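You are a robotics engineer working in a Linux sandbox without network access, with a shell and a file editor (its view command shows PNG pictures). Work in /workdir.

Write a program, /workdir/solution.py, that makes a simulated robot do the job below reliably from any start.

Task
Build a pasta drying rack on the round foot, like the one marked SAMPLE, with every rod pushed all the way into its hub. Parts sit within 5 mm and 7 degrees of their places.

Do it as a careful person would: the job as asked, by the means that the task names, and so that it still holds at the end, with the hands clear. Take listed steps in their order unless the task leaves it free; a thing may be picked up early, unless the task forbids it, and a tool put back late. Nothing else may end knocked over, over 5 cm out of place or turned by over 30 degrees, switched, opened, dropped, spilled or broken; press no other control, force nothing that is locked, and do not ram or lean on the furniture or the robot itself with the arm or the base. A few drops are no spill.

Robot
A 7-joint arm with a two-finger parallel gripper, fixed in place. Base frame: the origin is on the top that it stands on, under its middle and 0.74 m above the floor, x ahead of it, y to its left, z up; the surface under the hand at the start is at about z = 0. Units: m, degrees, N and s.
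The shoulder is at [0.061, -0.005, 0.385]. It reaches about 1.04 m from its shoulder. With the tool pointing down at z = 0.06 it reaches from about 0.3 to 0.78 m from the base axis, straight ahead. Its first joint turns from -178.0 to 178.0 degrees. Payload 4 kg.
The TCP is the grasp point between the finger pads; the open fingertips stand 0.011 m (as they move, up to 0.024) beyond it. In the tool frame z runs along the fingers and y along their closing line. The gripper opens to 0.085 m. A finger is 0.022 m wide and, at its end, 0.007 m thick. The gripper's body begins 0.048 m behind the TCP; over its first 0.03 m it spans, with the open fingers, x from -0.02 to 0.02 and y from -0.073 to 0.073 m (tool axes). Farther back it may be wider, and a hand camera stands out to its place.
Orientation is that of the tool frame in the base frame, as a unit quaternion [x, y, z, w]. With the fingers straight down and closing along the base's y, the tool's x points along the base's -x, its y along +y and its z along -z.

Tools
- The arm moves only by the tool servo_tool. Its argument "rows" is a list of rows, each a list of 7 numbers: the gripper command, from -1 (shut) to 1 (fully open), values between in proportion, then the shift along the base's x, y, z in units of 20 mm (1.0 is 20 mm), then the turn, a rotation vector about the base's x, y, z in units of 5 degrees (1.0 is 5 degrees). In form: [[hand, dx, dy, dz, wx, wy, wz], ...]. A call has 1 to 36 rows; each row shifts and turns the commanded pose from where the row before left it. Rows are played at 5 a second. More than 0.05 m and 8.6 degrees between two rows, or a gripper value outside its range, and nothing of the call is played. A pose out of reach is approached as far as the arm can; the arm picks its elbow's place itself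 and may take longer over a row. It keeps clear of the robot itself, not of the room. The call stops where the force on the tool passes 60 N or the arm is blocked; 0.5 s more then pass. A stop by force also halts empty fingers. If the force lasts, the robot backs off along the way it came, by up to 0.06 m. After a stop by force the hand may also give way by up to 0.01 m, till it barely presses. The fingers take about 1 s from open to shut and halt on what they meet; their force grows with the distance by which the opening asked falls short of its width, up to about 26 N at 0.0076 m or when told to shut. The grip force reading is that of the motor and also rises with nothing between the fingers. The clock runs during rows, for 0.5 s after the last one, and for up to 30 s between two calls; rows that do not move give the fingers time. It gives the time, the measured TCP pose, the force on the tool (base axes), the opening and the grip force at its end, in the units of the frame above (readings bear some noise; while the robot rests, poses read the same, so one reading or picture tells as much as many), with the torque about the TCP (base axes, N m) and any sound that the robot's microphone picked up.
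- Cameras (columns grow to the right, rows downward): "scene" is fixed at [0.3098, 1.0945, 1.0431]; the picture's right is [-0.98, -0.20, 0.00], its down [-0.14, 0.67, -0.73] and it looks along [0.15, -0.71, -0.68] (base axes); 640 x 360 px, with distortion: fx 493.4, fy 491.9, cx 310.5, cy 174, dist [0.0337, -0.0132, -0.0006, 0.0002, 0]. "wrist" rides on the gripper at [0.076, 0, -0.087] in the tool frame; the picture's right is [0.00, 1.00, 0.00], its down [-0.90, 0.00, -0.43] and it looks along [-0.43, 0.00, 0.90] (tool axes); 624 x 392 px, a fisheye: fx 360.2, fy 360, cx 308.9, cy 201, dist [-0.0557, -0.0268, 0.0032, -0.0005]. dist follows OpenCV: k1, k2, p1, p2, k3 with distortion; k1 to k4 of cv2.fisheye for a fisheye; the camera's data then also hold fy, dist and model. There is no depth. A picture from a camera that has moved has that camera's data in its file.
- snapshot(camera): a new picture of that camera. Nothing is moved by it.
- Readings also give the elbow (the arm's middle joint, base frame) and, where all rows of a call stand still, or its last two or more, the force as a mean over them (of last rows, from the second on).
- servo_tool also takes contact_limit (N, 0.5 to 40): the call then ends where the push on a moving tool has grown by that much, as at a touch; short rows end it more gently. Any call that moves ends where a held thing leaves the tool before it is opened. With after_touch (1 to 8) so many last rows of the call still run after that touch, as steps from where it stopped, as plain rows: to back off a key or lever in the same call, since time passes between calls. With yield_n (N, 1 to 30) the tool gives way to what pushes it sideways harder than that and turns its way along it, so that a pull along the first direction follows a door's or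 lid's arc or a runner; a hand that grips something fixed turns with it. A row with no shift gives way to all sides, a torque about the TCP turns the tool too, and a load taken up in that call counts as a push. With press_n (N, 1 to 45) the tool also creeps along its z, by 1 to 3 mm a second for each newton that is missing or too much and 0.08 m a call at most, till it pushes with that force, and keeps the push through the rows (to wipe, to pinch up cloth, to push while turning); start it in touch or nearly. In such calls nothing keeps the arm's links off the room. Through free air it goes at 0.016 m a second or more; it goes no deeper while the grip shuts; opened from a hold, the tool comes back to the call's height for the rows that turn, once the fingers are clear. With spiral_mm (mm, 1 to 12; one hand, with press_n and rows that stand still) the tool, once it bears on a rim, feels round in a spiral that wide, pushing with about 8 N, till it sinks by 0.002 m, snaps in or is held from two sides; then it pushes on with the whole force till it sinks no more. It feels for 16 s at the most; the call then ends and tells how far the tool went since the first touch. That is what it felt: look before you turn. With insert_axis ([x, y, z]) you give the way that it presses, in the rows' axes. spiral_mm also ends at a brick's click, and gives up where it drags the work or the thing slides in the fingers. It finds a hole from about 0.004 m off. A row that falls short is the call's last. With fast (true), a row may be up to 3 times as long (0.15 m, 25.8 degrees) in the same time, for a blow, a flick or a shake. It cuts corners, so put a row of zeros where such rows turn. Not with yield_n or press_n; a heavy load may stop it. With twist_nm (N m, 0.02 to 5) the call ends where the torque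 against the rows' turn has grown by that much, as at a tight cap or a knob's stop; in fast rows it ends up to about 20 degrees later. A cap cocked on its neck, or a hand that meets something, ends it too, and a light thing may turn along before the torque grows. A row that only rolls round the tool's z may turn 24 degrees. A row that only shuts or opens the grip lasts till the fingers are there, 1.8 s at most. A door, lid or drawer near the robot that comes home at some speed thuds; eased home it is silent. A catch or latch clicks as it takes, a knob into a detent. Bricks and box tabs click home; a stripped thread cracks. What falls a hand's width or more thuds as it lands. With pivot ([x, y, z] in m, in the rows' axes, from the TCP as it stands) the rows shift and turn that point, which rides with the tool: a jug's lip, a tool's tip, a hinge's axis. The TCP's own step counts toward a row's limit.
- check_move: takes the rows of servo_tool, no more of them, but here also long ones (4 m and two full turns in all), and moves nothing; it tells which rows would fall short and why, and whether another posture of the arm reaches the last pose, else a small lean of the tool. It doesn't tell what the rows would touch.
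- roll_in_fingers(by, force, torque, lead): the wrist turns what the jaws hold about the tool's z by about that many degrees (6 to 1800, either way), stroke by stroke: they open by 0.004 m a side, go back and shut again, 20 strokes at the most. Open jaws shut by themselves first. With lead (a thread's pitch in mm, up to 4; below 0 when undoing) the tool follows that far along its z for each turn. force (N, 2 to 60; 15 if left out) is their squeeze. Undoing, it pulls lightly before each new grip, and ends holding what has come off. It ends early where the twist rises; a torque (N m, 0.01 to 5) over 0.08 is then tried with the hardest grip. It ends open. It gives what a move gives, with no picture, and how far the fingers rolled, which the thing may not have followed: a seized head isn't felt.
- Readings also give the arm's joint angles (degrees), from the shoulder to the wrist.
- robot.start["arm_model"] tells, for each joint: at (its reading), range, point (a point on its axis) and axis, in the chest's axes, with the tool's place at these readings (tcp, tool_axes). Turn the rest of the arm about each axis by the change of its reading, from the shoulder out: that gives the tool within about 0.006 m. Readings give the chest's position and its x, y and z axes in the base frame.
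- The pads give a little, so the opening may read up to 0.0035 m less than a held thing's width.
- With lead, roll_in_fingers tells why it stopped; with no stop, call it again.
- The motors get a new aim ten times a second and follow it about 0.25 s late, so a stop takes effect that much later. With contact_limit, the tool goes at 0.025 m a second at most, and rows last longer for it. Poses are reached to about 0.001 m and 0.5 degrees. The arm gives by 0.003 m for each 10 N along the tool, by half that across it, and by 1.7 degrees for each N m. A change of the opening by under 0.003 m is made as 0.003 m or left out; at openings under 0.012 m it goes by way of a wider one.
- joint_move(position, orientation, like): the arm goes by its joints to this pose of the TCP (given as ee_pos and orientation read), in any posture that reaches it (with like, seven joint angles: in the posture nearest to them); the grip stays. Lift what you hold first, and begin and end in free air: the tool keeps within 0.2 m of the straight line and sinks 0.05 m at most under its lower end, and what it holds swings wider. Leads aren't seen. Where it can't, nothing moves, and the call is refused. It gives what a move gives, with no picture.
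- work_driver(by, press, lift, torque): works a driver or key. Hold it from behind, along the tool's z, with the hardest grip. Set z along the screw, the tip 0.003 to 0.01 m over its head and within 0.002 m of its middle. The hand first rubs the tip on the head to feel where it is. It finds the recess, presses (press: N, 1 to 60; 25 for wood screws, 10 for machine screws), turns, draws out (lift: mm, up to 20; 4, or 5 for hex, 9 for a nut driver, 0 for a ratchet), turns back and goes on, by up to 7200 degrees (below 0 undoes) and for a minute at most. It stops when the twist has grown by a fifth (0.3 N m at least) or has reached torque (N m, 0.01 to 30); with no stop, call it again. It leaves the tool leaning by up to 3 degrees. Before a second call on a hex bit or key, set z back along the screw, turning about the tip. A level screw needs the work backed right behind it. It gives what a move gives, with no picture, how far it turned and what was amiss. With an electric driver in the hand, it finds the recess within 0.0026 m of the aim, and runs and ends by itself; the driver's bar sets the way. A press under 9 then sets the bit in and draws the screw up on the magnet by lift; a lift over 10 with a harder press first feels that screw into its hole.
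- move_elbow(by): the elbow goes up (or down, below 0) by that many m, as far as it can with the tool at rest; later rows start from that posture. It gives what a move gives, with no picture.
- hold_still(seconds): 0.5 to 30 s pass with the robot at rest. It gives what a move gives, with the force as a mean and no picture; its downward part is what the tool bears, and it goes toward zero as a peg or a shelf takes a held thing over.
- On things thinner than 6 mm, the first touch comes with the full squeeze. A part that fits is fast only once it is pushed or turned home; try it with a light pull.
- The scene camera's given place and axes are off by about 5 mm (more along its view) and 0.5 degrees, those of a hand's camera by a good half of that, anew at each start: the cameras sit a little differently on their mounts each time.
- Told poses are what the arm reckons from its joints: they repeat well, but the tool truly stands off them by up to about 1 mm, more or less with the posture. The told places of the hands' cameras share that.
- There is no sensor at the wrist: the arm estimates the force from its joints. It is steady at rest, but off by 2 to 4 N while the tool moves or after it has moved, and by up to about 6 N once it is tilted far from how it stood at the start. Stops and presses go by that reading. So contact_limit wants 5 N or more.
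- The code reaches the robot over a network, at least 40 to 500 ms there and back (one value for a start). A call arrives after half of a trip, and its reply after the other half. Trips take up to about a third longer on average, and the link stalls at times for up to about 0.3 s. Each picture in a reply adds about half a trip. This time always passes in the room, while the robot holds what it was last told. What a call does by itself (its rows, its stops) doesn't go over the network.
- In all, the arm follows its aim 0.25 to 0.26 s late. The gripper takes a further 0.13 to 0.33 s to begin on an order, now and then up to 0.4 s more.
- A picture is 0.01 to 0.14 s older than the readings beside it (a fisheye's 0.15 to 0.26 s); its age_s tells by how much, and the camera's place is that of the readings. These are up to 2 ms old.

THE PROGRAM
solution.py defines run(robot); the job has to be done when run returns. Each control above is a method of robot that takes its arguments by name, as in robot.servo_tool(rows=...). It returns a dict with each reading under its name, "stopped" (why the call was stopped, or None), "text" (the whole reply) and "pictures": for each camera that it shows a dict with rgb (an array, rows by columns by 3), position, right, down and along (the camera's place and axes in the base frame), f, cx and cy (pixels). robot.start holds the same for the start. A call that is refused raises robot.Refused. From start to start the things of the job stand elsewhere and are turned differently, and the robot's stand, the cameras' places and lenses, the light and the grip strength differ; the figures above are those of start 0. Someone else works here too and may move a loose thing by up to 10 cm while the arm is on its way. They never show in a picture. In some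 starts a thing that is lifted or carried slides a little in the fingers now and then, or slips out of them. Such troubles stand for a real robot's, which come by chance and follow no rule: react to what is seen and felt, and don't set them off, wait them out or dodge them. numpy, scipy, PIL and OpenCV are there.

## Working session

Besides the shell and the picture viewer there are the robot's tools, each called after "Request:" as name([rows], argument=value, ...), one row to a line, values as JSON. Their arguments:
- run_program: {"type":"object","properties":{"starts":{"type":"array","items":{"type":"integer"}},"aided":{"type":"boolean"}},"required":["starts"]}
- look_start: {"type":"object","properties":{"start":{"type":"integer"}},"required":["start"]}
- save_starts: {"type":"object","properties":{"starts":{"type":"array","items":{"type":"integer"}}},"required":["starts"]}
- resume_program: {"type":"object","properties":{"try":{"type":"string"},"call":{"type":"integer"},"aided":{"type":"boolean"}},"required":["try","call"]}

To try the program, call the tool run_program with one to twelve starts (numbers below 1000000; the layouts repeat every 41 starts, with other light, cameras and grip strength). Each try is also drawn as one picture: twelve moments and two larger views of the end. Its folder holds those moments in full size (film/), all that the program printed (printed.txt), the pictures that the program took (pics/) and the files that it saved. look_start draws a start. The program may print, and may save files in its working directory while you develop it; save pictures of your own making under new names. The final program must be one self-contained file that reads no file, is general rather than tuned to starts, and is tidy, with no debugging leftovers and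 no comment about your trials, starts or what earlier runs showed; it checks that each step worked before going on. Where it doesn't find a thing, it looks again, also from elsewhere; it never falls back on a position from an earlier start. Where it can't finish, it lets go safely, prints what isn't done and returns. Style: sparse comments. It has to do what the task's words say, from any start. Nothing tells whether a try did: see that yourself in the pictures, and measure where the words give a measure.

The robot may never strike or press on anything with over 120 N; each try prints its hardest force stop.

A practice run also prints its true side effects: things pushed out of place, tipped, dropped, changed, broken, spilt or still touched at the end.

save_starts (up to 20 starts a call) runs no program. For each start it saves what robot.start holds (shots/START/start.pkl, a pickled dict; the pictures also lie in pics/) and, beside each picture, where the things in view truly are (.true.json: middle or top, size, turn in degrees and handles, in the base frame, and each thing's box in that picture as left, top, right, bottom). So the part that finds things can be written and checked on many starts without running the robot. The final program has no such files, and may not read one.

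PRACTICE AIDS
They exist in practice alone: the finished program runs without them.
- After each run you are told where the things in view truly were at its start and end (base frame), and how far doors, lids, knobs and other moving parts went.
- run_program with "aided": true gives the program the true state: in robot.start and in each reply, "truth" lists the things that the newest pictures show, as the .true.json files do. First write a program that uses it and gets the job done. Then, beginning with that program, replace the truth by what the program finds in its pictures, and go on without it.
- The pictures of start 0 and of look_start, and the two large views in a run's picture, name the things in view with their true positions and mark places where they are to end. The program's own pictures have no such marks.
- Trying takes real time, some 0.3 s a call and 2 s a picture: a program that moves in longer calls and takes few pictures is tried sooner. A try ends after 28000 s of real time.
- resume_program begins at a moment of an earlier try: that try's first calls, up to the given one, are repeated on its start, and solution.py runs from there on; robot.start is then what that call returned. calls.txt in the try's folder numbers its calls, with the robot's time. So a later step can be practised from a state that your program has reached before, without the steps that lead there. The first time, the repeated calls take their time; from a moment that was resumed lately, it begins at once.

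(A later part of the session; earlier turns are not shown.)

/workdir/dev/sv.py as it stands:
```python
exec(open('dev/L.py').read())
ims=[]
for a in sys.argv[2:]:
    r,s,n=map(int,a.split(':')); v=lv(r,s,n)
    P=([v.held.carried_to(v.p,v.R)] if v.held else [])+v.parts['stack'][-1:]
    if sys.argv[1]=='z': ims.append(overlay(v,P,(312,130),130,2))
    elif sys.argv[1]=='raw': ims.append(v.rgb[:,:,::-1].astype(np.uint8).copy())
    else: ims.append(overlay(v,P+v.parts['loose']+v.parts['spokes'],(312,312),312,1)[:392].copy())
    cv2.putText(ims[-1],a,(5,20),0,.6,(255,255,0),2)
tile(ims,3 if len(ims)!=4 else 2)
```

```bash
cd /workdir && awk '/m \[v83\]/{f=1} /m \[v87\]/{f=0} f' runs/048_start35/log.txt | cut -c1-190; grep -A8 "^> clear_site" runs/048_start4/log.txt | grep "^>"; python dev/sv.py o 48:35:80 48:35:83 48:35:84 48:35:85 48:35:86 48:35:88
```

```text
      m [v83] q0.92 rod[493.2 101.  308.1]y30.4 d[ 0.1 -0.1  0.1] tilt 0.4
      m [v83] q0.92 rod[493.2 101.  307.9]y30.4 d[ 0.1 -0.1  0. ] tilt 0.1
  feel v83 -> True rod[-19.6   0.4  14.3]y-0.0 ax[ 0.992 -0.     0.13 ] lp=7.4
      m [v83] q0.92 hub[550.6 134.1 220.5]y30.3 d[ 0.8 -0.2 -0. ] tilt 0.0
      m [v84] q0.96 hub[550.6 134.3 220.5]y30.3 d[0.  0.2 0. ] tilt 0.0
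  tip_gap hub[550.6 134.1 220.5]y30.3 -> 0.0126 
      m [v85] q0.94 hub[552.8 134.8 220.5]y30.3 d[ 2.2  0.8 -0. ] tilt 0.0
  tip_gap hub[550.6 134.1 220.5]y30.3 -> 0.0001 
  let_go -> rod[475.5  89.6 248.2]y30.4 pose=[ 0.48   0.093  0.334 30.273  8.945  0.   ] q=[6.6, 15.3, -4.4, 103.4, -2.2, 53.0, 20.7]
      m [v86] q0.84 hub[551.  134.  220.5]y30.3 d[ 0.3 -0.1 -0. ] tilt 0.0
    fit_spoke rod[475.   89.6 249.5]y30.3 [v86] -> [0.0000,rod[475.   89.6 246.3]y30.3] (array([0.86, 0.5 , 0.05]), np.float64(-0.1))
    fit_spoke rod[475.   89.6 249.5]y30.3 [] -> [0.0000,rod[475.   89.6 246.3]y30.3] (array([0.86, 0.5 , 0.05]), np.float64(-0.1))
      m [v87,v88] q0.72 hub[550.6 134.2 220.5]y30.3 d[-0.4  0.3 -0. ] tilt 0.0
    fit_spoke rod[474.6  89.9 249.5]y30.3 [v87,v88] -> [1.0000,rod[474.7  89.4 246.3]y30.6] (array([0.86, 0.51, 0.05]), np.float64(0.1))
> add_rod [3,1] t=699
      m [v89] q0.96 rod[ 763.7 -121.5   18. ]y60.6 d[-1.2 -1.5  0. ] tilt 0.6
    play True None miss [-0.7 -0.3 -0.5] pose [ 60.6   7.5 -10. ] F [-2.9, 0.6, -0.7] 
  pick rod[ 763.7 -121.5   18. ]y60.6 f -> None w=0.012 pose=[  0.77   -0.105   0.034  60.626   7.5   -10.   ] q=[-15.2, 72.1, -12.9, 54.5, 11.6, 42.4, 65.8] rod[-20.1   0.   13.7]y-0.2 ax[ 
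      m [v90] q0.89 rod[ 758.1 -122.1   93.9]y60.2 d[0.1 0.2 1.5] tilt 0.8
      m [v90] q0.95 rod[ 758.4 -122.2   92.4]y60.3 d[0.4 0.  0.1] tilt 0.3
  feel v90 -> True rod[-19.9   0.3  13.7]y0.1 ax[0.991 0.001 0.135] lp=7.8
      m [v91] q0.90 rod[516.9 190.6 307.4]y-59.6 d[-0.1 -0.1  0.6] tilt 0.2
      m [v91] q0.88 rod[516.9 190.6 306.8]y-59.6 d[-0.1 -0.  -0. ] tilt 0.1
  feel v91 -> True rod[-19.9   0.4  13.7]y-0.0 ax[ 0.991 -0.     0.135] lp=7.8
      m [v91] q0.84 hub[550.3 134.  220.5]y30.3 d[-0.3 -0.2 -0. ] tilt 0.0
      m [v92] q0.97 hub[550.1 134.2 220.5]y30.3 d[-0.2  0.2 -0. ] tilt 0.0
  tip_gap hub[550.3 134.  220.5]y30.3 -> 0.0117 
      m [v93] q0.92 hub[551.3 131.6 220.5]y30.3 d[ 1.  -2.4 -0. ] tilt 0.0
  tip_gap hub[550.3 134.  220.5]y30.3 -> 0.0002 
  let_go -> rod[506.  209.3 247.5]y-59.9 pose=[  0.51    0.204   0.334 -59.737   9.277   0.001] q=[43.3, 28.8, 20.8, 83.9, -0.7, 68.0, -84.6]
      m [v94] q0.93 hub[550.4 134.  220.5]y30.3 d[ 0.2  0.  -0. ] tilt 0.0
    fit_spoke rod[506.1 210.  249.5]y-59.7 [v94] -> [0.0000,rod[506.1 210.  246.3]y-59.7] (array([ 0.5 , -0.86,  0.05]), np.float64(-0.1))
    fit_spoke rod[506.1 210.  249.5]y-59.7 [] -> [0.0000,rod[506.1 210.  246.3]y-59.7] (array([ 0.5 , -0.86,  0.05]), np.float64(-0.1))
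      m [v95,v96] q0.84 hub[550.5 134.5 220.5]y30.3 d[ 0.1  0.5 -0. ] tilt 0.0
    fit_spoke rod[506.1 210.5 249.5]y-59.7 [v95,v96] -> [1.0000,rod[506.4 210.6 246.3]y-59.9] (array([ 0.5 , -0.86,  0.05]), np.float64(-0.1))
> add_rod [3,3] t=760
      m [v97] q0.91 rod[343.6 416.   18. ]y62.6 d[-0.1 -4.2  0. ] tilt 0.4
    play True None miss [ 0.3 -0.1 -0.3] pose [62.6  7.5 10. ] F [0.6, -0.7, 1.1] 
  pick rod[343.6 416.   18. ]y62.6 f -> None w=0.012 pose=[ 0.354  0.431  0.034 62.626  7.5   10.   ] q=[38.5, 58.2, -16.3, 96.5, 6.1, 21.9, 9.4] rod[-19.8   0.   13.9]y-0.2 ax[ 0.992 -0.004
      m [v98] q1.00 rod[346.8 410.8  93.3]y62.4 d[ 0.2 -0.3  0.4] tilt 0.8
      m [v98] q0.98 rod[346.7 410.8  92.8]y62.3 d[ 0.1 -0.3 -0.1] tilt 0.3
  feel v98 -> True rod[-20.    0.3  13.8]y0.1 ax[0.992 0.001 0.129] lp=7.4
    elbow 0.015 [10.8, 33.9, -32.4] [21.1, 30.8, -14.3] None
      m [v99] q0.92 rod[584.6  77.9 308.7]y120.1 d[ 0.  -0.   1.1] tilt 0.5
      m [v99] q0.90 rod[584.6  77.9 307.5]y120.1 d[ 0.1 -0.  -0. ] tilt 0.0
  feel v99 -> True rod[-20.    0.3  13.8]y0.1 ax[0.992 0.001 0.13 ] lp=7.4
      m [v99] q0.92 hub[551.  134.7 220.5]y30.3 d[ 0.5  0.2 -0. ] tilt 0.0
      m [v100] q0.82 hub[551.  135.1 220.5]y30.3 d[-0.   0.4 -0. ] tilt 0.0
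  tip_gap hub[551.  134.7 220.5]y30.3 -> 0.0137 
      m [v101] q0.92 hub[550.2 137.3 220.5]y30.3 d[-0.9  2.5  0. ] tilt 0.0
  tip_gap hub[551.  134.7 220.5]y30.3 -> 0.0001 
  let_go -> rod[595.6  59.8 247.3]y120.4 pose=[  0.591   0.065   0.334 120.356   8.944  -0.003] q=[-6.9, 38.5, -17.7, 67.3, 2.5, 79.2, 112.4]
      m [v102] q0.82 hub[551.  135.2 220.5]y30.3 d[-0.   0.5 -0. ] tilt 0.0
    fit_spoke rod[595.4  59.2 249.5]y120.3 [v102] -> [0.0000,rod[595.4  59.3 246.3]y120.3] (array([-0.5 ,  0.86,  0.05]), np.float64(-0.1))
    fit_spoke rod[595.4  59.2 249.5]y120.3 [] -> [0.0000,rod[595.4  59.3 246.3]y120.3] (array([-0.5 ,  0.86,  0.05]), np.float64(-0.1))
      m [v103,v104] q0.77 hub[551.  134.4 220.5]y30.3 d[-0.  -0.8 -0. ] tilt 0.0
    fit_spoke rod[595.4  58.4 249.5]y120.3 [v103,v104] -> [0.9787,rod[596.   58.9 246.3]y120.9] (array([-0.51,  0.86,  0.05]), np.float64(-0.1))
> add_part hub t=820
      m [v105] q0.88 hub[278.2 169.6  -0. ]y-0.0 d[ 0.4  0.1 -0. ] tilt 0.0
    play True None miss [ 0.3 -0.1 -0.7] pose [ 49. -15.   0.] F [-2.6, 0.9, 2.9] 
  pick hub[278.1 169.6  -0. ]y19.0 f -> None w=0.016 pose=[  0.28    0.172   0.074  48.973 -15.      0.   ] q=[40.1, 45.2, -0.2, 123.7, 5.6, 26.1, 3.4] hub[15.7  0.  72.2]y30.9 ax[-0.26   0.
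      m [v106] q0.94 hub[282.1 172.8  73.6]y19.0 d[-0.8 -1.1 -0.5] tilt 0.7
      m [v106] q0.92 hub[282.3 172.9  74.2]y19.0 d[-0.5 -0.9  0.1] tilt 0.8
  feel v106 -> True hub[14.7  0.2 72.4]y30.8 ax[-0.247  0.001 -0.969] lp=-14.3
      m [v107] q0.93 hub[552.2  84.3 310.8]y60.1 ax[-0.006 -0.004  1.   ] d[ 0.  -0.2 -0.4] tilt 0.0
      m [v107] q0.93 hub[552.2  84.5 311.3]y60.1 ax[-0.006 -0.002  1.   ] d[ 0. -0. -0.] tilt 0.1
  feel v107 -> True hub[14.7  0.2 72.4]y30.7 ax[-0.245  0.002 -0.97 ] lp=-14.2
      m [v107] q0.97 hub[550.9 134.9 220.5]y30.3 d[-0.1  0.5 -0. ] tilt 0.0
    play True None miss [0.5 0.4 1.7] pose [ 90.3 -14.2   0. ] F [-3.7, -0.2, 4.0] 
> straighten t=855
  let_go -> hub[550.6 135.3 266.7]y60.5 ax[ 0.007 -0.002  1.   ] pose=[  0.551   0.156   0.408  90.279 -14.182   0.   ] q=[23.2, 33.1, -3.8, 62.2, 14.7, 91.0, 63.1]
      m [v108] q0.92 hub[550.9 135.4 265.9]y60.3 d[-0.   0.5 -0.6] tilt 0.0
> add_rod [4,0] t=861
      m [v109] q1.00 rod[ 791.6 -137.4   18. ]y60.5 d[-0.9 -1.4  0. ] tilt 0.5
    play True None miss [ 0.9 -0.  -0. ] pose [ 60.5   7.5 -10. ] F [-2.6, -0.8, -1.2] 
  pick rod[ 791.6 -137.4   18. ]y60.5 f -> None w=0.012 pose=[  0.798  -0.12    0.034  60.524   7.5   -10.   ] q=[-11.6, 76.2, -1.9, 42.2, -3.0, 49.9, 74.4] rod[-20.2   0.   13.6]y0.2 ax[0.9
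      m [v110] q0.91 rod[ 787.2 -138.8   93.7]y60.1 d[ 0.1 -0.2  0.7] tilt 1.7
      m [v110] q0.92 rod[ 787.3 -138.9   93. ]y60.5 d[ 0.2 -0.2  0. ] tilt 0.0
  feel v110 -> True rod[-20.3   0.3  13.6]y0.2 ax[0.991 0.003 0.132] lp=7.6
    elbow 0.018 [26.0, 40.2, 41.1] [18.0, 37.7, 23.1] None
      m [v111] q0.98 rod[583.3 192.3 353.6]y-119.5 d[-0.  -0.   0.6] tilt 0.4
      m [v111] q0.98 rod[583.3 192.3 353.1]y-119.5 d[-0.  0.  0.] tilt 0.1
  feel v111 -> True rod[-20.3   0.3  13.6]y0.1 ax[0.991 0.002 0.132] lp=7.6
      m [v111] q0.92 hub[550.6 135.1 266.5]y60.4 d[-0.3  0.2 -0. ] tilt 0.0
      m [v112] q0.86 hub[550.6 134.6 266.5]y60.4 d[ 0.1 -0.5 -0. ] tilt 0.0
  tip_gap hub[550.6 135.1 266.5]y60.4 -> 0.0137 
      m [v113] q0.89 hub[550.  132.7 266.5]y60.4 d[-0.5 -2.4 -0. ] tilt 0.0
  tip_gap hub[550.6 135.1 266.5]y60.4 -> 0.0002 
  let_go -> rod[593.5 211.4 293.6]y-120.0 pose=[   0.591    0.205    0.379 -119.498    9.106   -0.005] q=[34.5, 45.3, 29.2, 46.8, -13.9, 97.9, -132.9]
      m [v114] q1.00 hub[550.5 134.7 266.5]y60.4 d[-0.1 -0.4 -0. ] tilt 0.0
    fit_spoke rod[594.  211.2 295.5]y-119.6 [v114] -> [0.0000,rod[593.9 211.1 292.3]y-119.6] (array([-0.49, -0.87,  0.05]), np.float64(-0.1))
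    fit_spoke rod[594.  211.2 295.5]y-119.6 [] -> [0.0000,rod[593.9 211.1 292.3]y-119.6] (array([-0.49, -0.87,  0.05]), np.float64(-0.1))
      m [v115,v116] q0.84 hub[551.1 134.7 266.5]y60.4 d[ 0.6 -0.  -0. ] tilt 0.0
    fit_spoke rod[594.6 211.2 295.5]y-119.6 [v115,v116] -> [0.9375,rod[594.6 211.  292.3]y-119.7] (array([-0.5 , -0.87,  0.05]), np.float64(-0.1))
> add_rod [4,2] t=927
      m [v117] q0.90 rod[316.4 429.7  18. ]y62.5 d[ 1.2 -5.  -0. ] tilt 0.5
    play True None miss [-0.1 -0.6  0.6] pose [62.5  0.  10. ] F [-0.3, 1.2, 0.7] 
  pick rod[316.4 429.7  18. ]y62.5 f -> None w=0.0116 pose=[ 0.328  0.446  0.033 62.49   0.    10.   ] q=[42.2, 60.6, -18.1, 88.8, 9.8, 34.2, 2.7] rod[-19.3   0.   15.7]y0.1 ax[ 1.     0.001
      m [v118] q0.89 rod[321.6 427.8  93.4]y62.5 d[0.6 0.3 0.9] tilt 1.0
      m [v118] q0.86 rod[321.5 428.   92.4]y62.4 d[ 0.5  0.4 -0. ] tilt 0.1
  feel v118 -> True rod[-18.9   0.2  15.7]y0.2 ax[ 1.     0.003 -0.   ] lp=-0.0
      m [v119] q0.89 rod[519.2  77.  353.5]y60.3 d[ 0.1 -0.1  0.3] tilt 1.1
      m [v119] q0.87 rod[519.3  77.  353.2]y60.4 d[ 0.2 -0.   0. ] tilt 0.1
  feel v119 -> True rod[-18.8   0.4  15.7]y0.1 ax[ 1.     0.001 -0.   ] lp=-0.0
      m [v119] q0.93 hub[551.3 134.9 266.5]y60.4 d[ 0.2  0.2 -0. ] tilt 0.0
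      m [v120] q1.00 hub[551.3 135.1 266.5]y60.4 d[0.  0.2 0. ] tilt 0.0
  tip_gap hub[551.3 134.9 266.5]y60.4 -> 0.0133 
      m [v121] q0.94 hub[552.3 137.1 266.5]y60.4 d[ 1.   2.2 -0. ] tilt 0.0
  tip_gap hub[551.3 134.9 266.5]y60.4 -> 0.0004 
  let_go -> rod[507.9  59.2 293.6]y60.4 pose=[ 0.516  0.073  0.38  60.446  1.499 -0.003] q=[-3.8, 22.9, -18.0, 83.9, 6.2, 73.4, 46.0]
      m [v122] q0.95 hub[551.1 135.  266.5]y60.4 d[-0.2  0.1 -0. ] tilt 0.0
    fit_spoke rod[507.6  58.5 295.5]y60.4 [v122] -> [1.0000,rod[506.9  56.5 291.8]y60.7] (array([0.49, 0.87, 0.05]), np.float64(2.1))
> add_rod [4,1] t=974
      m [v123] q0.93 rod[ 820.3 -153.6   18. ]y60.2 d[ 0.  -1.6 -0. ] tilt 0.2
    play True None miss [ 0.2 -0.   0.3] pose [ 60.2   7.5 -20. ] F [-2.6, -0.1, -1.7] 
  pick rod[ 820.3 -153.6   18. ]y60.2 f -> None w=0.0116 pose=[  0.823  -0.135   0.036  60.206   7.5   -20.   ] q=[-14.3, 74.3, -10.9, 50.6, 15.6, 34.8, 63.4] rod[-19.9   0.   17.2]y-0.2 ax[
      m [v124] q0.92 rod[ 811.5 -151.3   93.7]y59.8 d[-0.1  0.5  1.7] tilt 0.4
      m [v124] q0.93 rod[ 811.9 -151.6   92.1]y59.8 d[0.3 0.2 0.1] tilt 0.5
  feel v124 -> True rod[-19.6   0.2  17.2]y0.3 ax[0.991 0.004 0.131] lp=7.5
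      m [v125] q0.92 rod[493.6 167.9 351.5]y-29.4 d[-0.1  0.  -1.4] tilt 0.3
      m [v125] q0.90 rod[493.6 167.9 352.8]y-29.4 d[-0.2  0.  -0. ] tilt 0.1
  feel v125 -> True rod[-19.7   0.3  17.2]y0.2 ax[0.991 0.003 0.131] lp=7.5
      m [v125] q0.90 hub[550.9 134.9 266.5]y60.4 d[-0.3 -0.1 -0. ] tilt 0.0
      m [v126] q0.96 hub[551.6 134.6 266.5]y60.4 d[ 0.8 -0.2 -0. ] tilt 0.0
  tip_gap hub[550.9 134.9 266.5]y60.4 -> 0.0133 
      m [v127] q0.89 hub[552.9 133.6 266.5]y60.4 d[ 2.  -1.3 -0. ] tilt 0.0
  tip_gap hub[550.9 134.9 266.5]y60.4 -> 0.0002 
  let_go -> rod[474.9 178.6 293.9]y-29.8 pose=[  0.48    0.175   0.383 -29.422   9.047  -0.008] q=[31.7, 17.9, 5.6, 90.0, 6.3, 67.6, -58.3]
      m [v128] q0.87 hub[550.8 134.6 266.5]y60.4 d[-0.  -0.3  0. ] tilt 0.0
    fit_spoke rod[474.3 178.1 295.5]y-29.6 [v128] -> [0.0000,rod[474.4 178.  292.3]y-29.6] (array([ 0.87, -0.49,  0.05]), np.float64(-0.1))
    fit_spoke rod[474.3 178.1 295.5]y-29.6 [] -> [0.0000,rod[474.4 178.  292.3]y-29.6] (array([ 0.87, -0.49,  0.05]), np.float64(-0.1))
      m [v129,v130] q0.83 hub[550.9 135.3 266.5]y60.4 d[ 0.1  0.7 -0. ] tilt 0.0
    fit_spoke rod[474.4 178.8 295.5]y-29.6 [v129,v130] -> [1.0000,rod[475.1 179.  292.4]y-30.1] (array([ 0.86, -0.5 ,  0.04]), np.float64(-0.5))
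> add_rod [4,3] t=1032
      m [v131] q0.92 rod[287.4 444.9  18. ]y62.5 d[ 0.6 -4.4 -0. ] tilt 0.5
    play True None miss [ 0.3  0.1 -0.7] pose [62.5  0.   0. ] F [-1.6, 1.3, 1.5] 
  pick rod[287.4 444.9  18. ]y62.5 f -> None w=0.0116 pose=[ 0.297  0.463  0.032 62.499  0.     0.   ] q=[55.4, 58.8, -12.3, 90.3, 19.8, 33.1, -16.4] rod[-20.3   0.   13.6]y-0.2 ax[ 1.    -0
      m [v132] q0.79 rod[288.3 444.9  94.3]y62.1 d[0.5 0.5 1.4] tilt 0.8
      m [v132] q0.84 rod[288.3 444.9  93. ]y62.1 d[0.5 0.4 0. ] tilt 0.3
  feel v132 -> True rod[-19.7   0.2  13.6]y0.1 ax[ 1.     0.001 -0.001] lp=-0.0
    elbow 0.021 [6.5, 36.4, -40.1] [17.8, 32.1, -17.8] None
      m [v133] q0.90 rod[608.6 102.9 353.3]y150.2 d[0.1 0.  0.1] tilt 0.7
      m [v133] q0.90 rod[608.4 103.  353.2]y150.2 d[-0.   0.1  0. ] tilt 0.0
  feel v133 -> True rod[-19.9   0.3  13.6]y0.1 ax[ 1.     0.002 -0.   ] lp=-0.0
      m [v133] q0.84 hub[550.6 135.7 266.5]y60.4 d[-0.4  0.5  0. ] tilt 0.0
      m [v134] q0.86 hub[550.6 135.7 266.5]y60.4 d[ 0.  -0.1 -0. ] tilt 0.0
  tip_gap hub[550.6 135.7 266.5]y60.4 -> 0.0134 
      m [v135] q0.94 hub[548.7 136.7 266.5]y60.4 d[-1.9  1.  -0. ] tilt 0.0
  tip_gap hub[550.6 135.7 266.5]y60.4 -> 0.0005 
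  let_go -> rod[626.3  91.7 293.4]y150.2 pose=[  0.611   0.101   0.378 150.471   1.474  -0.004] q=[0.4, 38.7, -20.2, 58.4, 11.4, 85.8, 132.8]
      m [v136] q0.95 hub[550.3 135.4 266.5]y60.4 d[-0.3 -0.4 -0. ] tilt 0.0
    fit_spoke rod[626.8  91.9 295.5]y150.4 [v136] -> [1.0000,rod[626.7  91.8 292.3]y150.3] (array([-0.87,  0.5 ,  0.05]), np.float64(-0.1))
> add_part knob t=1083
      m [v137] q1.00 knob[ 580.  -136.1    0. ]y-0.0 d[ 0.2 -0.7  0. ] tilt 0.0
    play True None miss [ 0.2  0.1 -0.4] pose [-14.7   0.    0. ] F [-1.4, -0.5, 1.0] 
  pick knob[ 580.  -136.1    0. ]y-0.0 f -> None w=0.0321 pose=[  0.58   -0.136   0.032 -14.664   0.      0.   ] q=[-6.9, 59.4, 13.5, 87.3, -20.3, 35.6, 16.1] knob[ 0.1  0.  31.8]y0.2
      m [v138] q0.95 knob[ 579.2 -136.4   73.6]y-14.7 ax[0.008 0.    1.   ] d[-1.   0.1 -1.3] tilt 0.6
      m [v138] q0.95 knob[ 579.8 -136.6   74.9]y-14.7 d[-0.3 -0.1 -0. ] tilt 0.0
  feel v138 -> True knob[-0.2  0.2 31.8]y0.2 lp=0.1
      m [v139] q0.91 knob[500.  134.6 356.7]y-0.0 ax[-0.002  0.008  1.   ] d[-0.3 -0.2 -0.6] tilt 0.2
      m [v139] q0.90 knob[500.3 134.5 357.2]y-0.0 ax[-0.005  0.008  1.   ] d[-0.  -0.2  0. ] tilt 0.0
  feel v139 -> True knob[-0.3  0.4 31.8]y0.2 lp=0.1
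      m [v139] q0.98 hub[550.5 134.9 266.5]y60.4 d[ 0.2 -0.4 -0. ] tilt 0.0
    play False stopped in row 10: the force on the tool changed b miss [ 0.6  0.  16.6] pose [-43.6   0.1   0. ] F [-3.0, -0.1, -1.3] [30.1, 30.0, 24.9, 77.1, -12.6, 75.2, -48.8]
    play False stopped in row 10: the force on the tool changed b miss [-0.   0.1 16.4] pose [-39.6   0.1   0. ] F [-2.4, -0.3, 0.1] [29.3, 30.1, 23.6, 76.8, -12.0, 75.6, -44.8]
    play False stopped in row 10: the force on the tool changed b miss [-0.1  0.1 15.9] pose [-35.6   0.1   0. ] F [-1.2, 0.5, 0.3] [28.9, 30.1, 22.7, 76.6, -11.3, 75.6, -41.8]
    play False stopped in row 11: the force on the tool changed b miss [ 0.   0.5 15.7] pose [-31.6   0.1   0. ] F [-2.5, 0.4, 0.0] [28.4, 29.7, 21.6, 77.2, -10.7, 74.7, -38.2]
    play False stopped in row 10: the force on the tool changed b miss [ 0.6  0.2 15.4] pose [-27.6   0.1   0. ] F [-3.4, 0.9, 1.2] [27.5, 29.8, 20.5, 76.8, -10.3, 75.0, -34.9]
< truncated lines 169-225 >
...,  0.05]), np.float64(-0.1))
    fit_spoke rod[475.   90.8 249.5]y30.3 [v173,v174] -> [1.0000,rod[476.1  89.1 246.3]y32.0] (array([0.85, 0.53, 0.05]), np.float64(-0.1))
    fit_spoke rod[506.6 211.1 249.5]y-59.7 [v173,v174] -> [0.9574,rod[510.8 213.1 246.4]y-63.5] (array([ 0.45, -0.89,  0.04]), np.float64(-0.4))
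    fit_spoke rod[595.4  59.2 249.5]y120.3 [v173,v174] -> [1.0000,rod[596.8  60.1 246.3]y121.7] (array([-0.53,  0.85,  0.05]), np.float64(-0.1))
    fit_spoke rod[594.5 211.7 295.5]y-119.6 [v173,v174] -> [1.0000,rod[597.9 210.7 292.1]y-122.4] (array([-0.54, -0.84,  0.05]), np.float64(0.8))
    fit_spoke rod[507.5  58.6 295.5]y60.4 [v173,v174] -> [1.0000,rod[507.9  58.5 292.3]y60.7] (array([0.49, 0.87, 0.05]), np.float64(-0.1))
    fit_spoke rod[474.5 178.6 295.5]y-29.6 [v173,v174] -> [1.0000,rod[476.9 182.1 292.4]y-33.0] (array([ 0.84, -0.54,  0.04]), np.float64(-0.4))
    fit_spoke rod[627.5  91.7 295.5]y150.4 [v173,v174] -> [1.0000,rod[626.4  90.  292.3]y148.7] (array([-0.85,  0.52,  0.05]), np.float64(-0.1))
> seek rod [0.5509 0.223  0.    ] t=1431
> identify rod [0.5509 0.223  0.    ] t=1431
    fit_fallen rod [v175,v176] [0.5509 0.223  0.    ] -> [0.9798,rod[637.7 328.1  30.9]y123.9] (array([-0.56,  0.83, -0.02]), '')
    elbow 0.016 [49.3, 56.1, 31.2] [44.1, 54.4, 19.4] None
    fit_fallen rod [v177,v178] [0.6377 0.3281 0.    ] -> [0.5368,rod[663.7 300.   -0.1]y123.6] (array([-0.54,  0.82,  0.17]), '')
> identify rod [ 0.2745 -0.2348  0.    ] t=1499
    elbow 0.018 [36.4, 30.3, 43.4] [22.9, 26.6, 24.4] None
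    fit_fallen rod [v186,v187] [ 0.2745 -0.2348  0.    ] -> [0.0000,None] 
> identify rod [ 0.3257 -0.4546  0.    ] t=1518
    elbow 0.021 [-23.2, 40.8, 42.7] [-32.1, 37.8, 22.6] None
    fit_fallen rod [v188,v189] [ 0.3257 -0.4546  0.    ] -> [0.0926,rod[ 224.5 -412.8    5.1]y95.4] (array([-0.09,  1.  ,  0.  ]), '')
> identify rod [0.3572 0.3432 0.    ] t=1536
    elbow 0.015 [26.8, 33.0, -34.0] [37.2, 29.8, -17.6] None
    fit_fallen rod [v190,v191] [0.3572 0.3432 0.    ] -> [0.5469,rod[376.6 441.9  28.5]y153.1] (array([-0.87,  0.44,  0.21]), '')
    fit_fallen rod [v192,v193] [0.3766 0.4419 0.    ] -> [0.5795,rod[470.1 578.3   2.7]y127.5] (array([-0.6 ,  0.78,  0.18]), '')
> identify rod [ 0.4134 -0.374   0.    ] t=1570
    elbow 0.017 [-8.8, 51.4, 32.9] [-15.5, 49.4, 18.2] None
    elbow 0.028 [3.4, 64.1, 38.5] [-6.4, 60.6, 13.9] None
    fit_fallen rod [v194,v195] [ 0.4134 -0.374   0.    ] -> [0.0000,None] 
> identify rod [ 0.551   0.1352 -0.    ] t=1596
    fit_fallen rod [v196,v197] [0.551  0.1352 0.    ] -> [0.5515,rod[549.9 116.   17.3]y176.9] (array([-1.  ,  0.05, -0.05]), '')
    elbow 0.074 [-62.3, 47.5, -63.3] [-35.6, 31.7, -14.4] None
    fit_fallen rod [v198,v199] [0.5499 0.116  0.    ] -> [0.4886,rod[550.3 163.5  17.1]y172.7] (array([-0.98,  0.13, -0.12]), '')
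> identify rod [ 0.751 -0.112  0.018] t=1664
    fit_fallen rod [v200,v201] [ 0.751 -0.112  0.   ] -> [0.6500,rod[762.6 -79.5  20.3]y150.5] (array([-0.87,  0.49,  0.  ]), '')
    fit_fallen rod [v202,v203] [ 0.7626 -0.0795  0.    ] -> [0.5686,rod[777.9 -79.5  -0.7]y148.5] (array([-0.84,  0.51, -0.19]), '')
> identify rod [0.358 0.413 0.018] t=1690
    fit_fallen rod [v204,v205] [0.358 0.413 0.   ] -> [0.7292,rod[492.5 543.6   2.7]y121.8] (array([-0.52,  0.85, -0.1 ]), '')
    fit_fallen rod [v206,v207] [0.4925 0.5436 0.    ] -> [0.5592,rod[462.5 592.6   6.6]y124.4] (array([-0.56,  0.83, -0.02]), '')
Setback: a rod was not found.
> recover t=1722
> check_rack t=1730
      m [v209,v210] q1.00 knob[551.1 134.9 312.5]y90.4 d[ 0.1 -0.3 -0. ] tilt 0.0
      m [v209,v210] q0.71 foot[550.3 134.2  -0. ]y0.3 d[-0.8 -0.7  0. ] tilt 0.0
    fit_spoke rod[639.1 135.3 203.5]y-179.7 ax[-1.    -0.005  0.   ] [v209,v210] -> [1.0000,rod[639.  138.  200.3]y-177.5] (array([-1.  , -0.04,  0.05]), np.float64(-0.1))
    fit_spoke rod[463.1 134.4 203.5]y0.3 ax[1.    0.005 0.   ] [v209,v210] -> [1.0000,rod[463.2 132.5 200.3]y1.9] (array([1.  , 0.03, 0.05]), np.float64(-0.1))
    fit_spoke rod[551.5  46.9 203.5]y90.3 [v209,v210] -> [1.0000,rod[553.9  47.  200.3]y92.2] (array([-0.04,  1.  ,  0.05]), np.float64(-0.1))
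    fit_spoke rod[627.1 179.2 249.5]y-149.7 [v209,v210] -> [1.0000,rod[628.4 176.8 246.3]y-152.0] (array([-0.88, -0.47,  0.05]), np.float64(-0.1))
    fit_spoke rod[475.1  90.5 249.5]y30.3 [v209,v210] -> [1.0000,rod[476.2  88.8 246.3]y32.0] (array([0.85, 0.53, 0.05]), np.float64(-0.1))
    fit_spoke rod[506.7 210.9 249.5]y-59.7 [v209,v210] -> [0.9388,rod[510.7 213.  246.3]y-63.4] (array([ 0.45, -0.89,  0.05]), np.float64(-0.2))
    fit_spoke rod[595.5  58.9 249.5]y120.3 [v209,v210] -> [1.0000,rod[597.1  60.  246.3]y121.9] (array([-0.53,  0.85,  0.05]), np.float64(-0.1))
    fit_spoke rod[594.6 211.4 295.5]y-119.6 [v209,v210] -> [1.0000,rod[597.7 210.1 292.2]y-122.4] (array([-0.53, -0.84,  0.05]), np.float64(0.4))
    fit_spoke rod[507.6  58.4 295.5]y60.4 [v209,v210] -> [1.0000,rod[507.9  58.3 292.3]y60.7] (array([0.49, 0.87, 0.05]), np.float64(-0.1))
    fit_spoke rod[474.6 178.4 295.5]y-29.6 [v209,v210] -> [1.0000,rod[477.  181.7 292.4]y-33.0] (array([ 0.84, -0.54,  0.04]), np.float64(-0.4))
    fit_spoke rod[627.6  91.4 295.5]y150.4 [v209,v210] -> [1.0000,rod[626.7  90.  292.3]y149.0] (array([-0.86,  0.51,  0.05]), np.float64(-0.1))
> add_rod [2,1] t=1743
Setback: the rod is out of reach.
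> recover t=1743
> check_rack t=1748
      m [v212,v213] q0.95 knob[551.1 134.9 312.5]y90.4 d[ 0.  0. -0.] tilt 0.0
      m [v212,v213] q0.63 foot[550.6 134.5  -0. ]y0.3 d[-0.5 -0.4  0. ] tilt 0.0
    fit_spoke rod[639.1 135.4 203.5]y-179.7 ax[-1.    -0.005  0.   ] [v212,v213] -> [0.9574,rod[639.  137.4 200.3]y-178.1] (array([-1.  , -0.03,  0.05]), np.float64(-0.1))
    fit_spoke rod[463.1 134.5 203.5]y0.3 ax[1.    0.005 0.   ] [v212,v213] -> [1.0000,rod[463.2 132.7 200.3]y1.7] (array([1.  , 0.03, 0.05]), np.float64(-0.1))
    fit_spoke rod[551.6  46.9 203.5]y90.3 [v212,v213] -> [1.0000,rod[553.9  47.3 200.4]y92.2] (array([-0.04,  1.  ,  0.04]), np.float64(-0.3))
    fit_spoke rod[627.1 179.3 249.5]y-149.7 [v212,v213] -> [1.0000,rod[628.4 176.8 246.3]y-152.0] (array([-0.88, -0.47,  0.05]), np.float64(-0.1))
    fit_spoke rod[475.1  90.6 249.5]y30.3 [v212,v213] -> [1.0000,rod[476.2  88.9 246.3]y31.9] (array([0.85, 0.53, 0.05]), np.float64(-0.1))
    fit_spoke rod[506.8 210.9 249.5]y-59.7 [v212,v213] -> [0.9167,rod[510.9 212.8 246.4]y-63.4] (array([ 0.45, -0.89,  0.04]), np.float64(-0.4))
    fit_spoke rod[595.5  58.9 249.5]y120.3 [v212,v213] -> [1.0000,rod[597.2  60.1 246.3]y122.0] (array([-0.53,  0.85,  0.05]), np.float64(-0.1))
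    fit_spoke rod[594.6 211.4 295.5]y-119.6 [v212,v213] -> [1.0000,rod[598.  210.9 292. ]y-122.2] (array([-0.53, -0.84,  0.05]), np.float64(1.2))
    fit_spoke rod[507.6  58.4 295.5]y60.4 [v212,v213] -> [1.0000,rod[507.9  58.3 292.3]y60.6] (array([0.49, 0.87, 0.05]), np.float64(-0.1))
    fit_spoke rod[474.6 178.4 295.5]y-29.6 [v212,v213] -> [0.9796,rod[477.  181.8 292.4]y-33.0] (array([ 0.84, -0.54,  0.04]), np.float64(-0.4))
    fit_spoke rod[627.6  91.4 295.5]y150.4 [v212,v213] -> [1.0000,rod[626.7  90.  292.3]y149.0] (array([-0.86,  0.51,  0.05]), np.float64(-0.1))
> add_rod [2,1] t=1758
Setback: the rod is out of reach.
> recover t=1758
> check_rack t=1764
      m [v215,v216] q0.93 knob[551.  134.7 312.5]y90.4 d[-0.1 -0.2  0. ] tilt 0.0
      m [v215,v216] q0.65 foot[550.3 133.9  -0. ]y0.3 d[-0.7 -0.8 -0. ] tilt 0.0
    fit_spoke rod[639.  135.1 203.5]y-179.7 ax[-1.    -0.005  0.   ] [v215,v216] -> [0.6875,rod[638.9 138.  200.3]y-177.4] (array([-1.  , -0.05,  0.05]), np.float64(-0.1))
    fit_spoke rod[463.  134.2 203.5]y0.3 ax[1.    0.005 0.   ] [v215,v216] -> [1.0000,rod[463.3 132.4 200.4]y1.8] (array([1.  , 0.03, 0.04]), np.float64(-0.3))
    fit_spoke rod[551.5  46.7 203.5]y90.3 [v215,v216] -> [1.0000,rod[553.7  46.8 200.3]y92.1] (array([-0.04,  1.  ,  0.05]), np.float64(-0.1))
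    fit_spoke rod[627.  179.1 249.5]y-149.7 [v215,v216] -> [0.9787,rod[628.3 176.7 246.3]y-151.9] (array([-0.88, -0.47,  0.05]), np.float64(-0.1))
    fit_spoke rod[475.   90.3 249.5]y30.3 [v215,v216] -> [1.0000,rod[476.6  89.  246.4]y31.9] (array([0.85, 0.53, 0.04]), np.float64(-0.7))
    fit_spoke rod[506.6 210.7 249.5]y-59.7 [v215,v216] -> [0.6735,rod[510.7 212.8 246.3]y-63.5] (array([ 0.45, -0.89,  0.05]), np.float64(-0.2))
    fit_spoke rod[595.4  58.7 249.5]y120.3 [v215,v216] -> [1.0000,rod[597.   59.8 246.3]y121.9] (array([-0.53,  0.85,  0.05]), np.float64(-0.1))
    fit_spoke rod[594.5 211.2 295.5]y-119.6 [v215,v216] -> [1.0000,rod[598.2 210.8 292. ]y-122.3] (array([-0.53, -0.84,  0.05]), np.float64(1.4))
    fit_spoke rod[507.5  58.2 295.5]y60.4 [v215,v216] -> [1.0000,rod[507.9  58.1 292.3]y60.7] (array([0.49, 0.87, 0.05]), np.float64(-0.1))
    fit_spoke rod[474.5 178.2 295.5]y-29.6 [v215,v216] -> [0.7234,rod[476.8 181.5 292.4]y-32.9] (array([ 0.84, -0.54,  0.04]), np.float64(-0.4))
    fit_spoke rod[627.5  91.2 295.5]y150.4 [v215,v216] -> [1.0000,rod[626.6  89.7 292.3]y149.0] (array([-0.86,  0.51,  0.05]), np.float64(-0.1))
> add_rod [2,1] t=1775
Setback: the rod is out of reach.
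> recover t=1775
> check_rack t=1781
      m [v218,v219] q0.91 knob[551.1 135.  312.5]y90.4 d[ 0.1  0.4 -0. ] tilt 0.0
      m [v218,v219] q0.64 foot[550.1 134.5  -0. ]y0.3 d[-1.  -0.5  0. ] tilt 0.0
    fit_spoke rod[639.1 135.5 203.5]y-179.7 ax[-1.    -0.005  0.   ] [v218,v219] -> [0.7500,rod[639.  137.9 200.3]y-177.7] (array([-1.  , -0.04,  0.05]), np.float64(-0.1))
    fit_spoke rod[463.1 134.6 203.5]y0.3 ax[1.    0.005 0.   ] [v218,v219] -> [1.0000,rod[463.2 132.6 200.3]y2.0] (array([1.  , 0.03, 0.05]), np.float64(-0.1))
    fit_spoke rod[551.6  47.  203.5]y90.3 [v218,v219] -> [1.0000,rod[553.8  47.4 200.4]y92.2] (array([-0.04,  1.  ,  0.04]), np.float64(-0.3))
    fit_spoke rod[627.1 179.4 249.5]y-149.7 [v218,v219] -> [1.0000,rod[628.4 177.1 246.3]y-151.9] (array([-0.88, -0.47,  0.05]), np.float64(-0.1))
    fit_spoke rod[475.1  90.7 249.5]y30.3 [v218,v219] -> [1.0000,rod[476.3  88.9 246.3]y32.0] (array([0.85, 0.53, 0.05]), np.float64(-0.1))
    fit_spoke rod[506.8 211.  249.5]y-59.7 [v218,v219] -> [0.8958,rod[510.7 213.1 246.3]y-63.4] (array([ 0.45, -0.89,  0.05]), np.float64(-0.2))
    fit_spoke rod[595.5  59.1 249.5]y120.3 [v218,v219] -> [1.0000,rod[597.1  60.1 246.3]y121.8] (array([-0.53,  0.85,  0.05]), np.float64(-0.1))
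    fit_spoke rod[594.6 211.5 295.5]y-119.6 [v218,v219] -> [1.0000,rod[598.  210.6 292.1]y-122.4] (array([-0.53, -0.84,  0.05]), np.float64(0.8))
    fit_spoke rod[507.6  58.5 295.5]y60.4 [v218,v219] -> [1.0000,rod[508.   58.4 292.3]y60.7] (array([0.49, 0.87, 0.05]), np.float64(-0.1))
    fit_spoke rod[474.6 178.5 295.5]y-29.6 [v218,v219] -> [1.0000,rod[476.8 181.9 292.3]y-32.9] (array([ 0.84, -0.54,  0.05]), np.float64(-0.2))
    fit_spoke rod[627.6  91.6 295.5]y150.4 [v218,v219] -> [1.0000,rod[626.6  89.9 292.3]y148.8] (array([-0.85,  0.52,  0.05]), np.float64(-0.1))
> add_rod [2,1] t=1792
Setback: the rod is out of reach.
> recover t=1792
> check_rack t=1798
      m [v221,v222] q0.90 knob[551.2 134.8 312.5]y90.4 d[ 0.  -0.2 -0. ] tilt 0.0
      m [v221,v222] q0.61 foot[550.3 134.4  -0. ]y0.3 d[-0.8 -0.5  0. ] tilt 0.0
    fit_spoke rod[639.2 135.3 203.5]y-179.7 ax[-1.    -0.005  0.   ] [v221,v222] -> [0.7872,rod[639.  138.1 200.3]y-177.4] (array([-1.  , -0.05,  0.05]), np.float64(-0.1))
    fit_spoke rod[463.2 134.4 203.5]y0.3 ax[1.    0.005 0.   ] [v221,v222] -> [1.0000,rod[463.3 132.3 200.3]y2.0] (array([1.  , 0.03, 0.05]), np.float64(-0.1))
    fit_spoke rod[551.6  46.8 203.5]y90.3 [v221,v222] -> [1.0000,rod[553.9  47.4 200.4]y92.2] (array([-0.04,  1.  ,  0.04]), np.float64(-0.5))
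    fit_spoke rod[627.2 179.2 249.5]y-149.7 [v221,v222] -> [1.0000,rod[628.4 176.9 246.3]y-151.9] (array([-0.88, -0.47,  0.05]), np.float64(-0.1))
    fit_spoke rod[475.2  90.5 249.5]y30.3 [v221,v222] -> [1.0000,rod[476.2  88.8 246.3]y31.9] (array([0.85, 0.53, 0.05]), np.float64(-0.1))
    fit_spoke rod[506.8 210.8 249.5]y-59.7 [v221,v222] -> [0.8125,rod[510.8 213.  246.3]y-63.5] (array([ 0.45, -0.89,  0.05]), np.float64(-0.2))
    fit_spoke rod[595.5  58.8 249.5]y120.3 [v221,v222] -> [1.0000,rod[597.   60.1 246.4]y121.9] (array([-0.53,  0.85,  0.04]), np.float64(-0.3))
    fit_spoke rod[594.6 211.3 295.5]y-119.6 [v221,v222] -> [1.0000,rod[598.1 210.6 292.1]y-122.4] (array([-0.53, -0.84,  0.05]), np.float64(1.0))
    fit_spoke rod[507.7  58.3 295.5]y60.4 [v221,v222] -> [1.0000,rod[508.   58.2 292.3]y60.7] (array([0.49, 0.87, 0.05]), np.float64(-0.1))
    fit_spoke rod[474.7 178.3 295.5]y-29.6 [v221,v222] -> [1.0000,rod[476.8 181.8 292.3]y-33.0] (array([ 0.84, -0.54,  0.05]), np.float64(-0.2))
    fit_spoke rod[627.7  91.4 295.5]y150.4 [v221,v222] -> [0.9167,rod[626.2  89.4 292.4]y148.4] (array([-0.85,  0.52,  0.04]), np.float64(-0.3))
> add_rod [2,1] t=1805
Setback: the rod is out of reach.
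> recover t=1805
> check_rack t=1811
      m [v224,v225] q0.95 knob[550.8 134.9 312.5]y90.4 d[-0.3  0.1 -0. ] tilt 0.0
      m [v224,v225] q0.70 foot[550.2 134.3  -0. ]y0.3 d[-0.7 -0.7  0. ] tilt 0.0
    fit_spoke rod[638.8 135.4 203.5]y-179.7 ax[-1.    -0.005  0.   ] [v224,v225] -> [0.7660,rod[638.3 137.5 200.4]y-177.9] (array([-1.  , -0.04,  0.04]), np.float64(-0.5))
    fit_spoke rod[462.8 134.5 203.5]y0.3 ax[1.    0.005 0.   ] [v224,v225] -> [0.9592,rod[462.9 132.5 200.3]y2.0] (array([1.  , 0.03, 0.05]), np.float64(-0.1))
    fit_spoke rod[551.3  47.  203.5]y90.3 [v224,v225] -> [1.0000,rod[553.6  47.1 200.3]y92.2] (array([-0.04,  1.  ,  0.05]), np.float64(-0.1))
    fit_spoke rod[626.8 179.3 249.5]y-149.7 [v224,v225] -> [0.8776,rod[628.1 176.8 246.3]y-152.0] (array([-0.88, -0.47,  0.05]), np.float64(-0.1))
    fit_spoke rod[474.8  90.6 249.5]y30.3 [v224,v225] -> [1.0000,rod[476.1  89.  246.4]y31.9] (array([0.85, 0.53, 0.04]), np.float64(-0.3))
    fit_spoke rod[506.5 210.9 249.5]y-59.7 [v224,v225] -> [0.8958,rod[510.6 213.1 246.3]y-63.5] (array([ 0.45, -0.89,  0.05]), np.float64(-0.2))
    fit_spoke rod[595.2  59.  249.5]y120.3 [v224,v225] -> [1.0000,rod[596.8  60.2 246.4]y121.9] (array([-0.53,  0.85,  0.04]), np.float64(-0.3))
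    fit_spoke rod[594.3 211.5 295.5]y-119.6 [v224,v225] -> [1.0000,rod[597.7 210.5 292.1]y-122.3] (array([-0.53, -0.84,  0.05]), np.float64(0.8))
    fit_spoke rod[507.3  58.4 295.5]y60.4 [v224,v225] -> [1.0000,rod[507.7  58.3 292.3]y60.7] (array([0.49, 0.87, 0.05]), np.float64(-0.1))
    fit_spoke rod[474.3 178.4 295.5]y-29.6 [v224,v225] -> [0.6531,rod[476.8 181.7 292.4]y-33.0] (array([ 0.84, -0.54,  0.04]), np.float64(-0.6))
    fit_spoke rod[627.3  91.5 295.5]y150.4 [v224,v225] -> [1.0000,rod[626.4  90.  292.3]y149.0] (array([-0.86,  0.51,  0.05]), np.float64(-0.1))
> add_rod [2,1] t=1821
Setback: the rod is out of reach.
Giving up: too many setbacks.
Not in place: a rod of hub 1.
END 1827.3 pics 227
> clear_site t=113
> add_part post t=113
```

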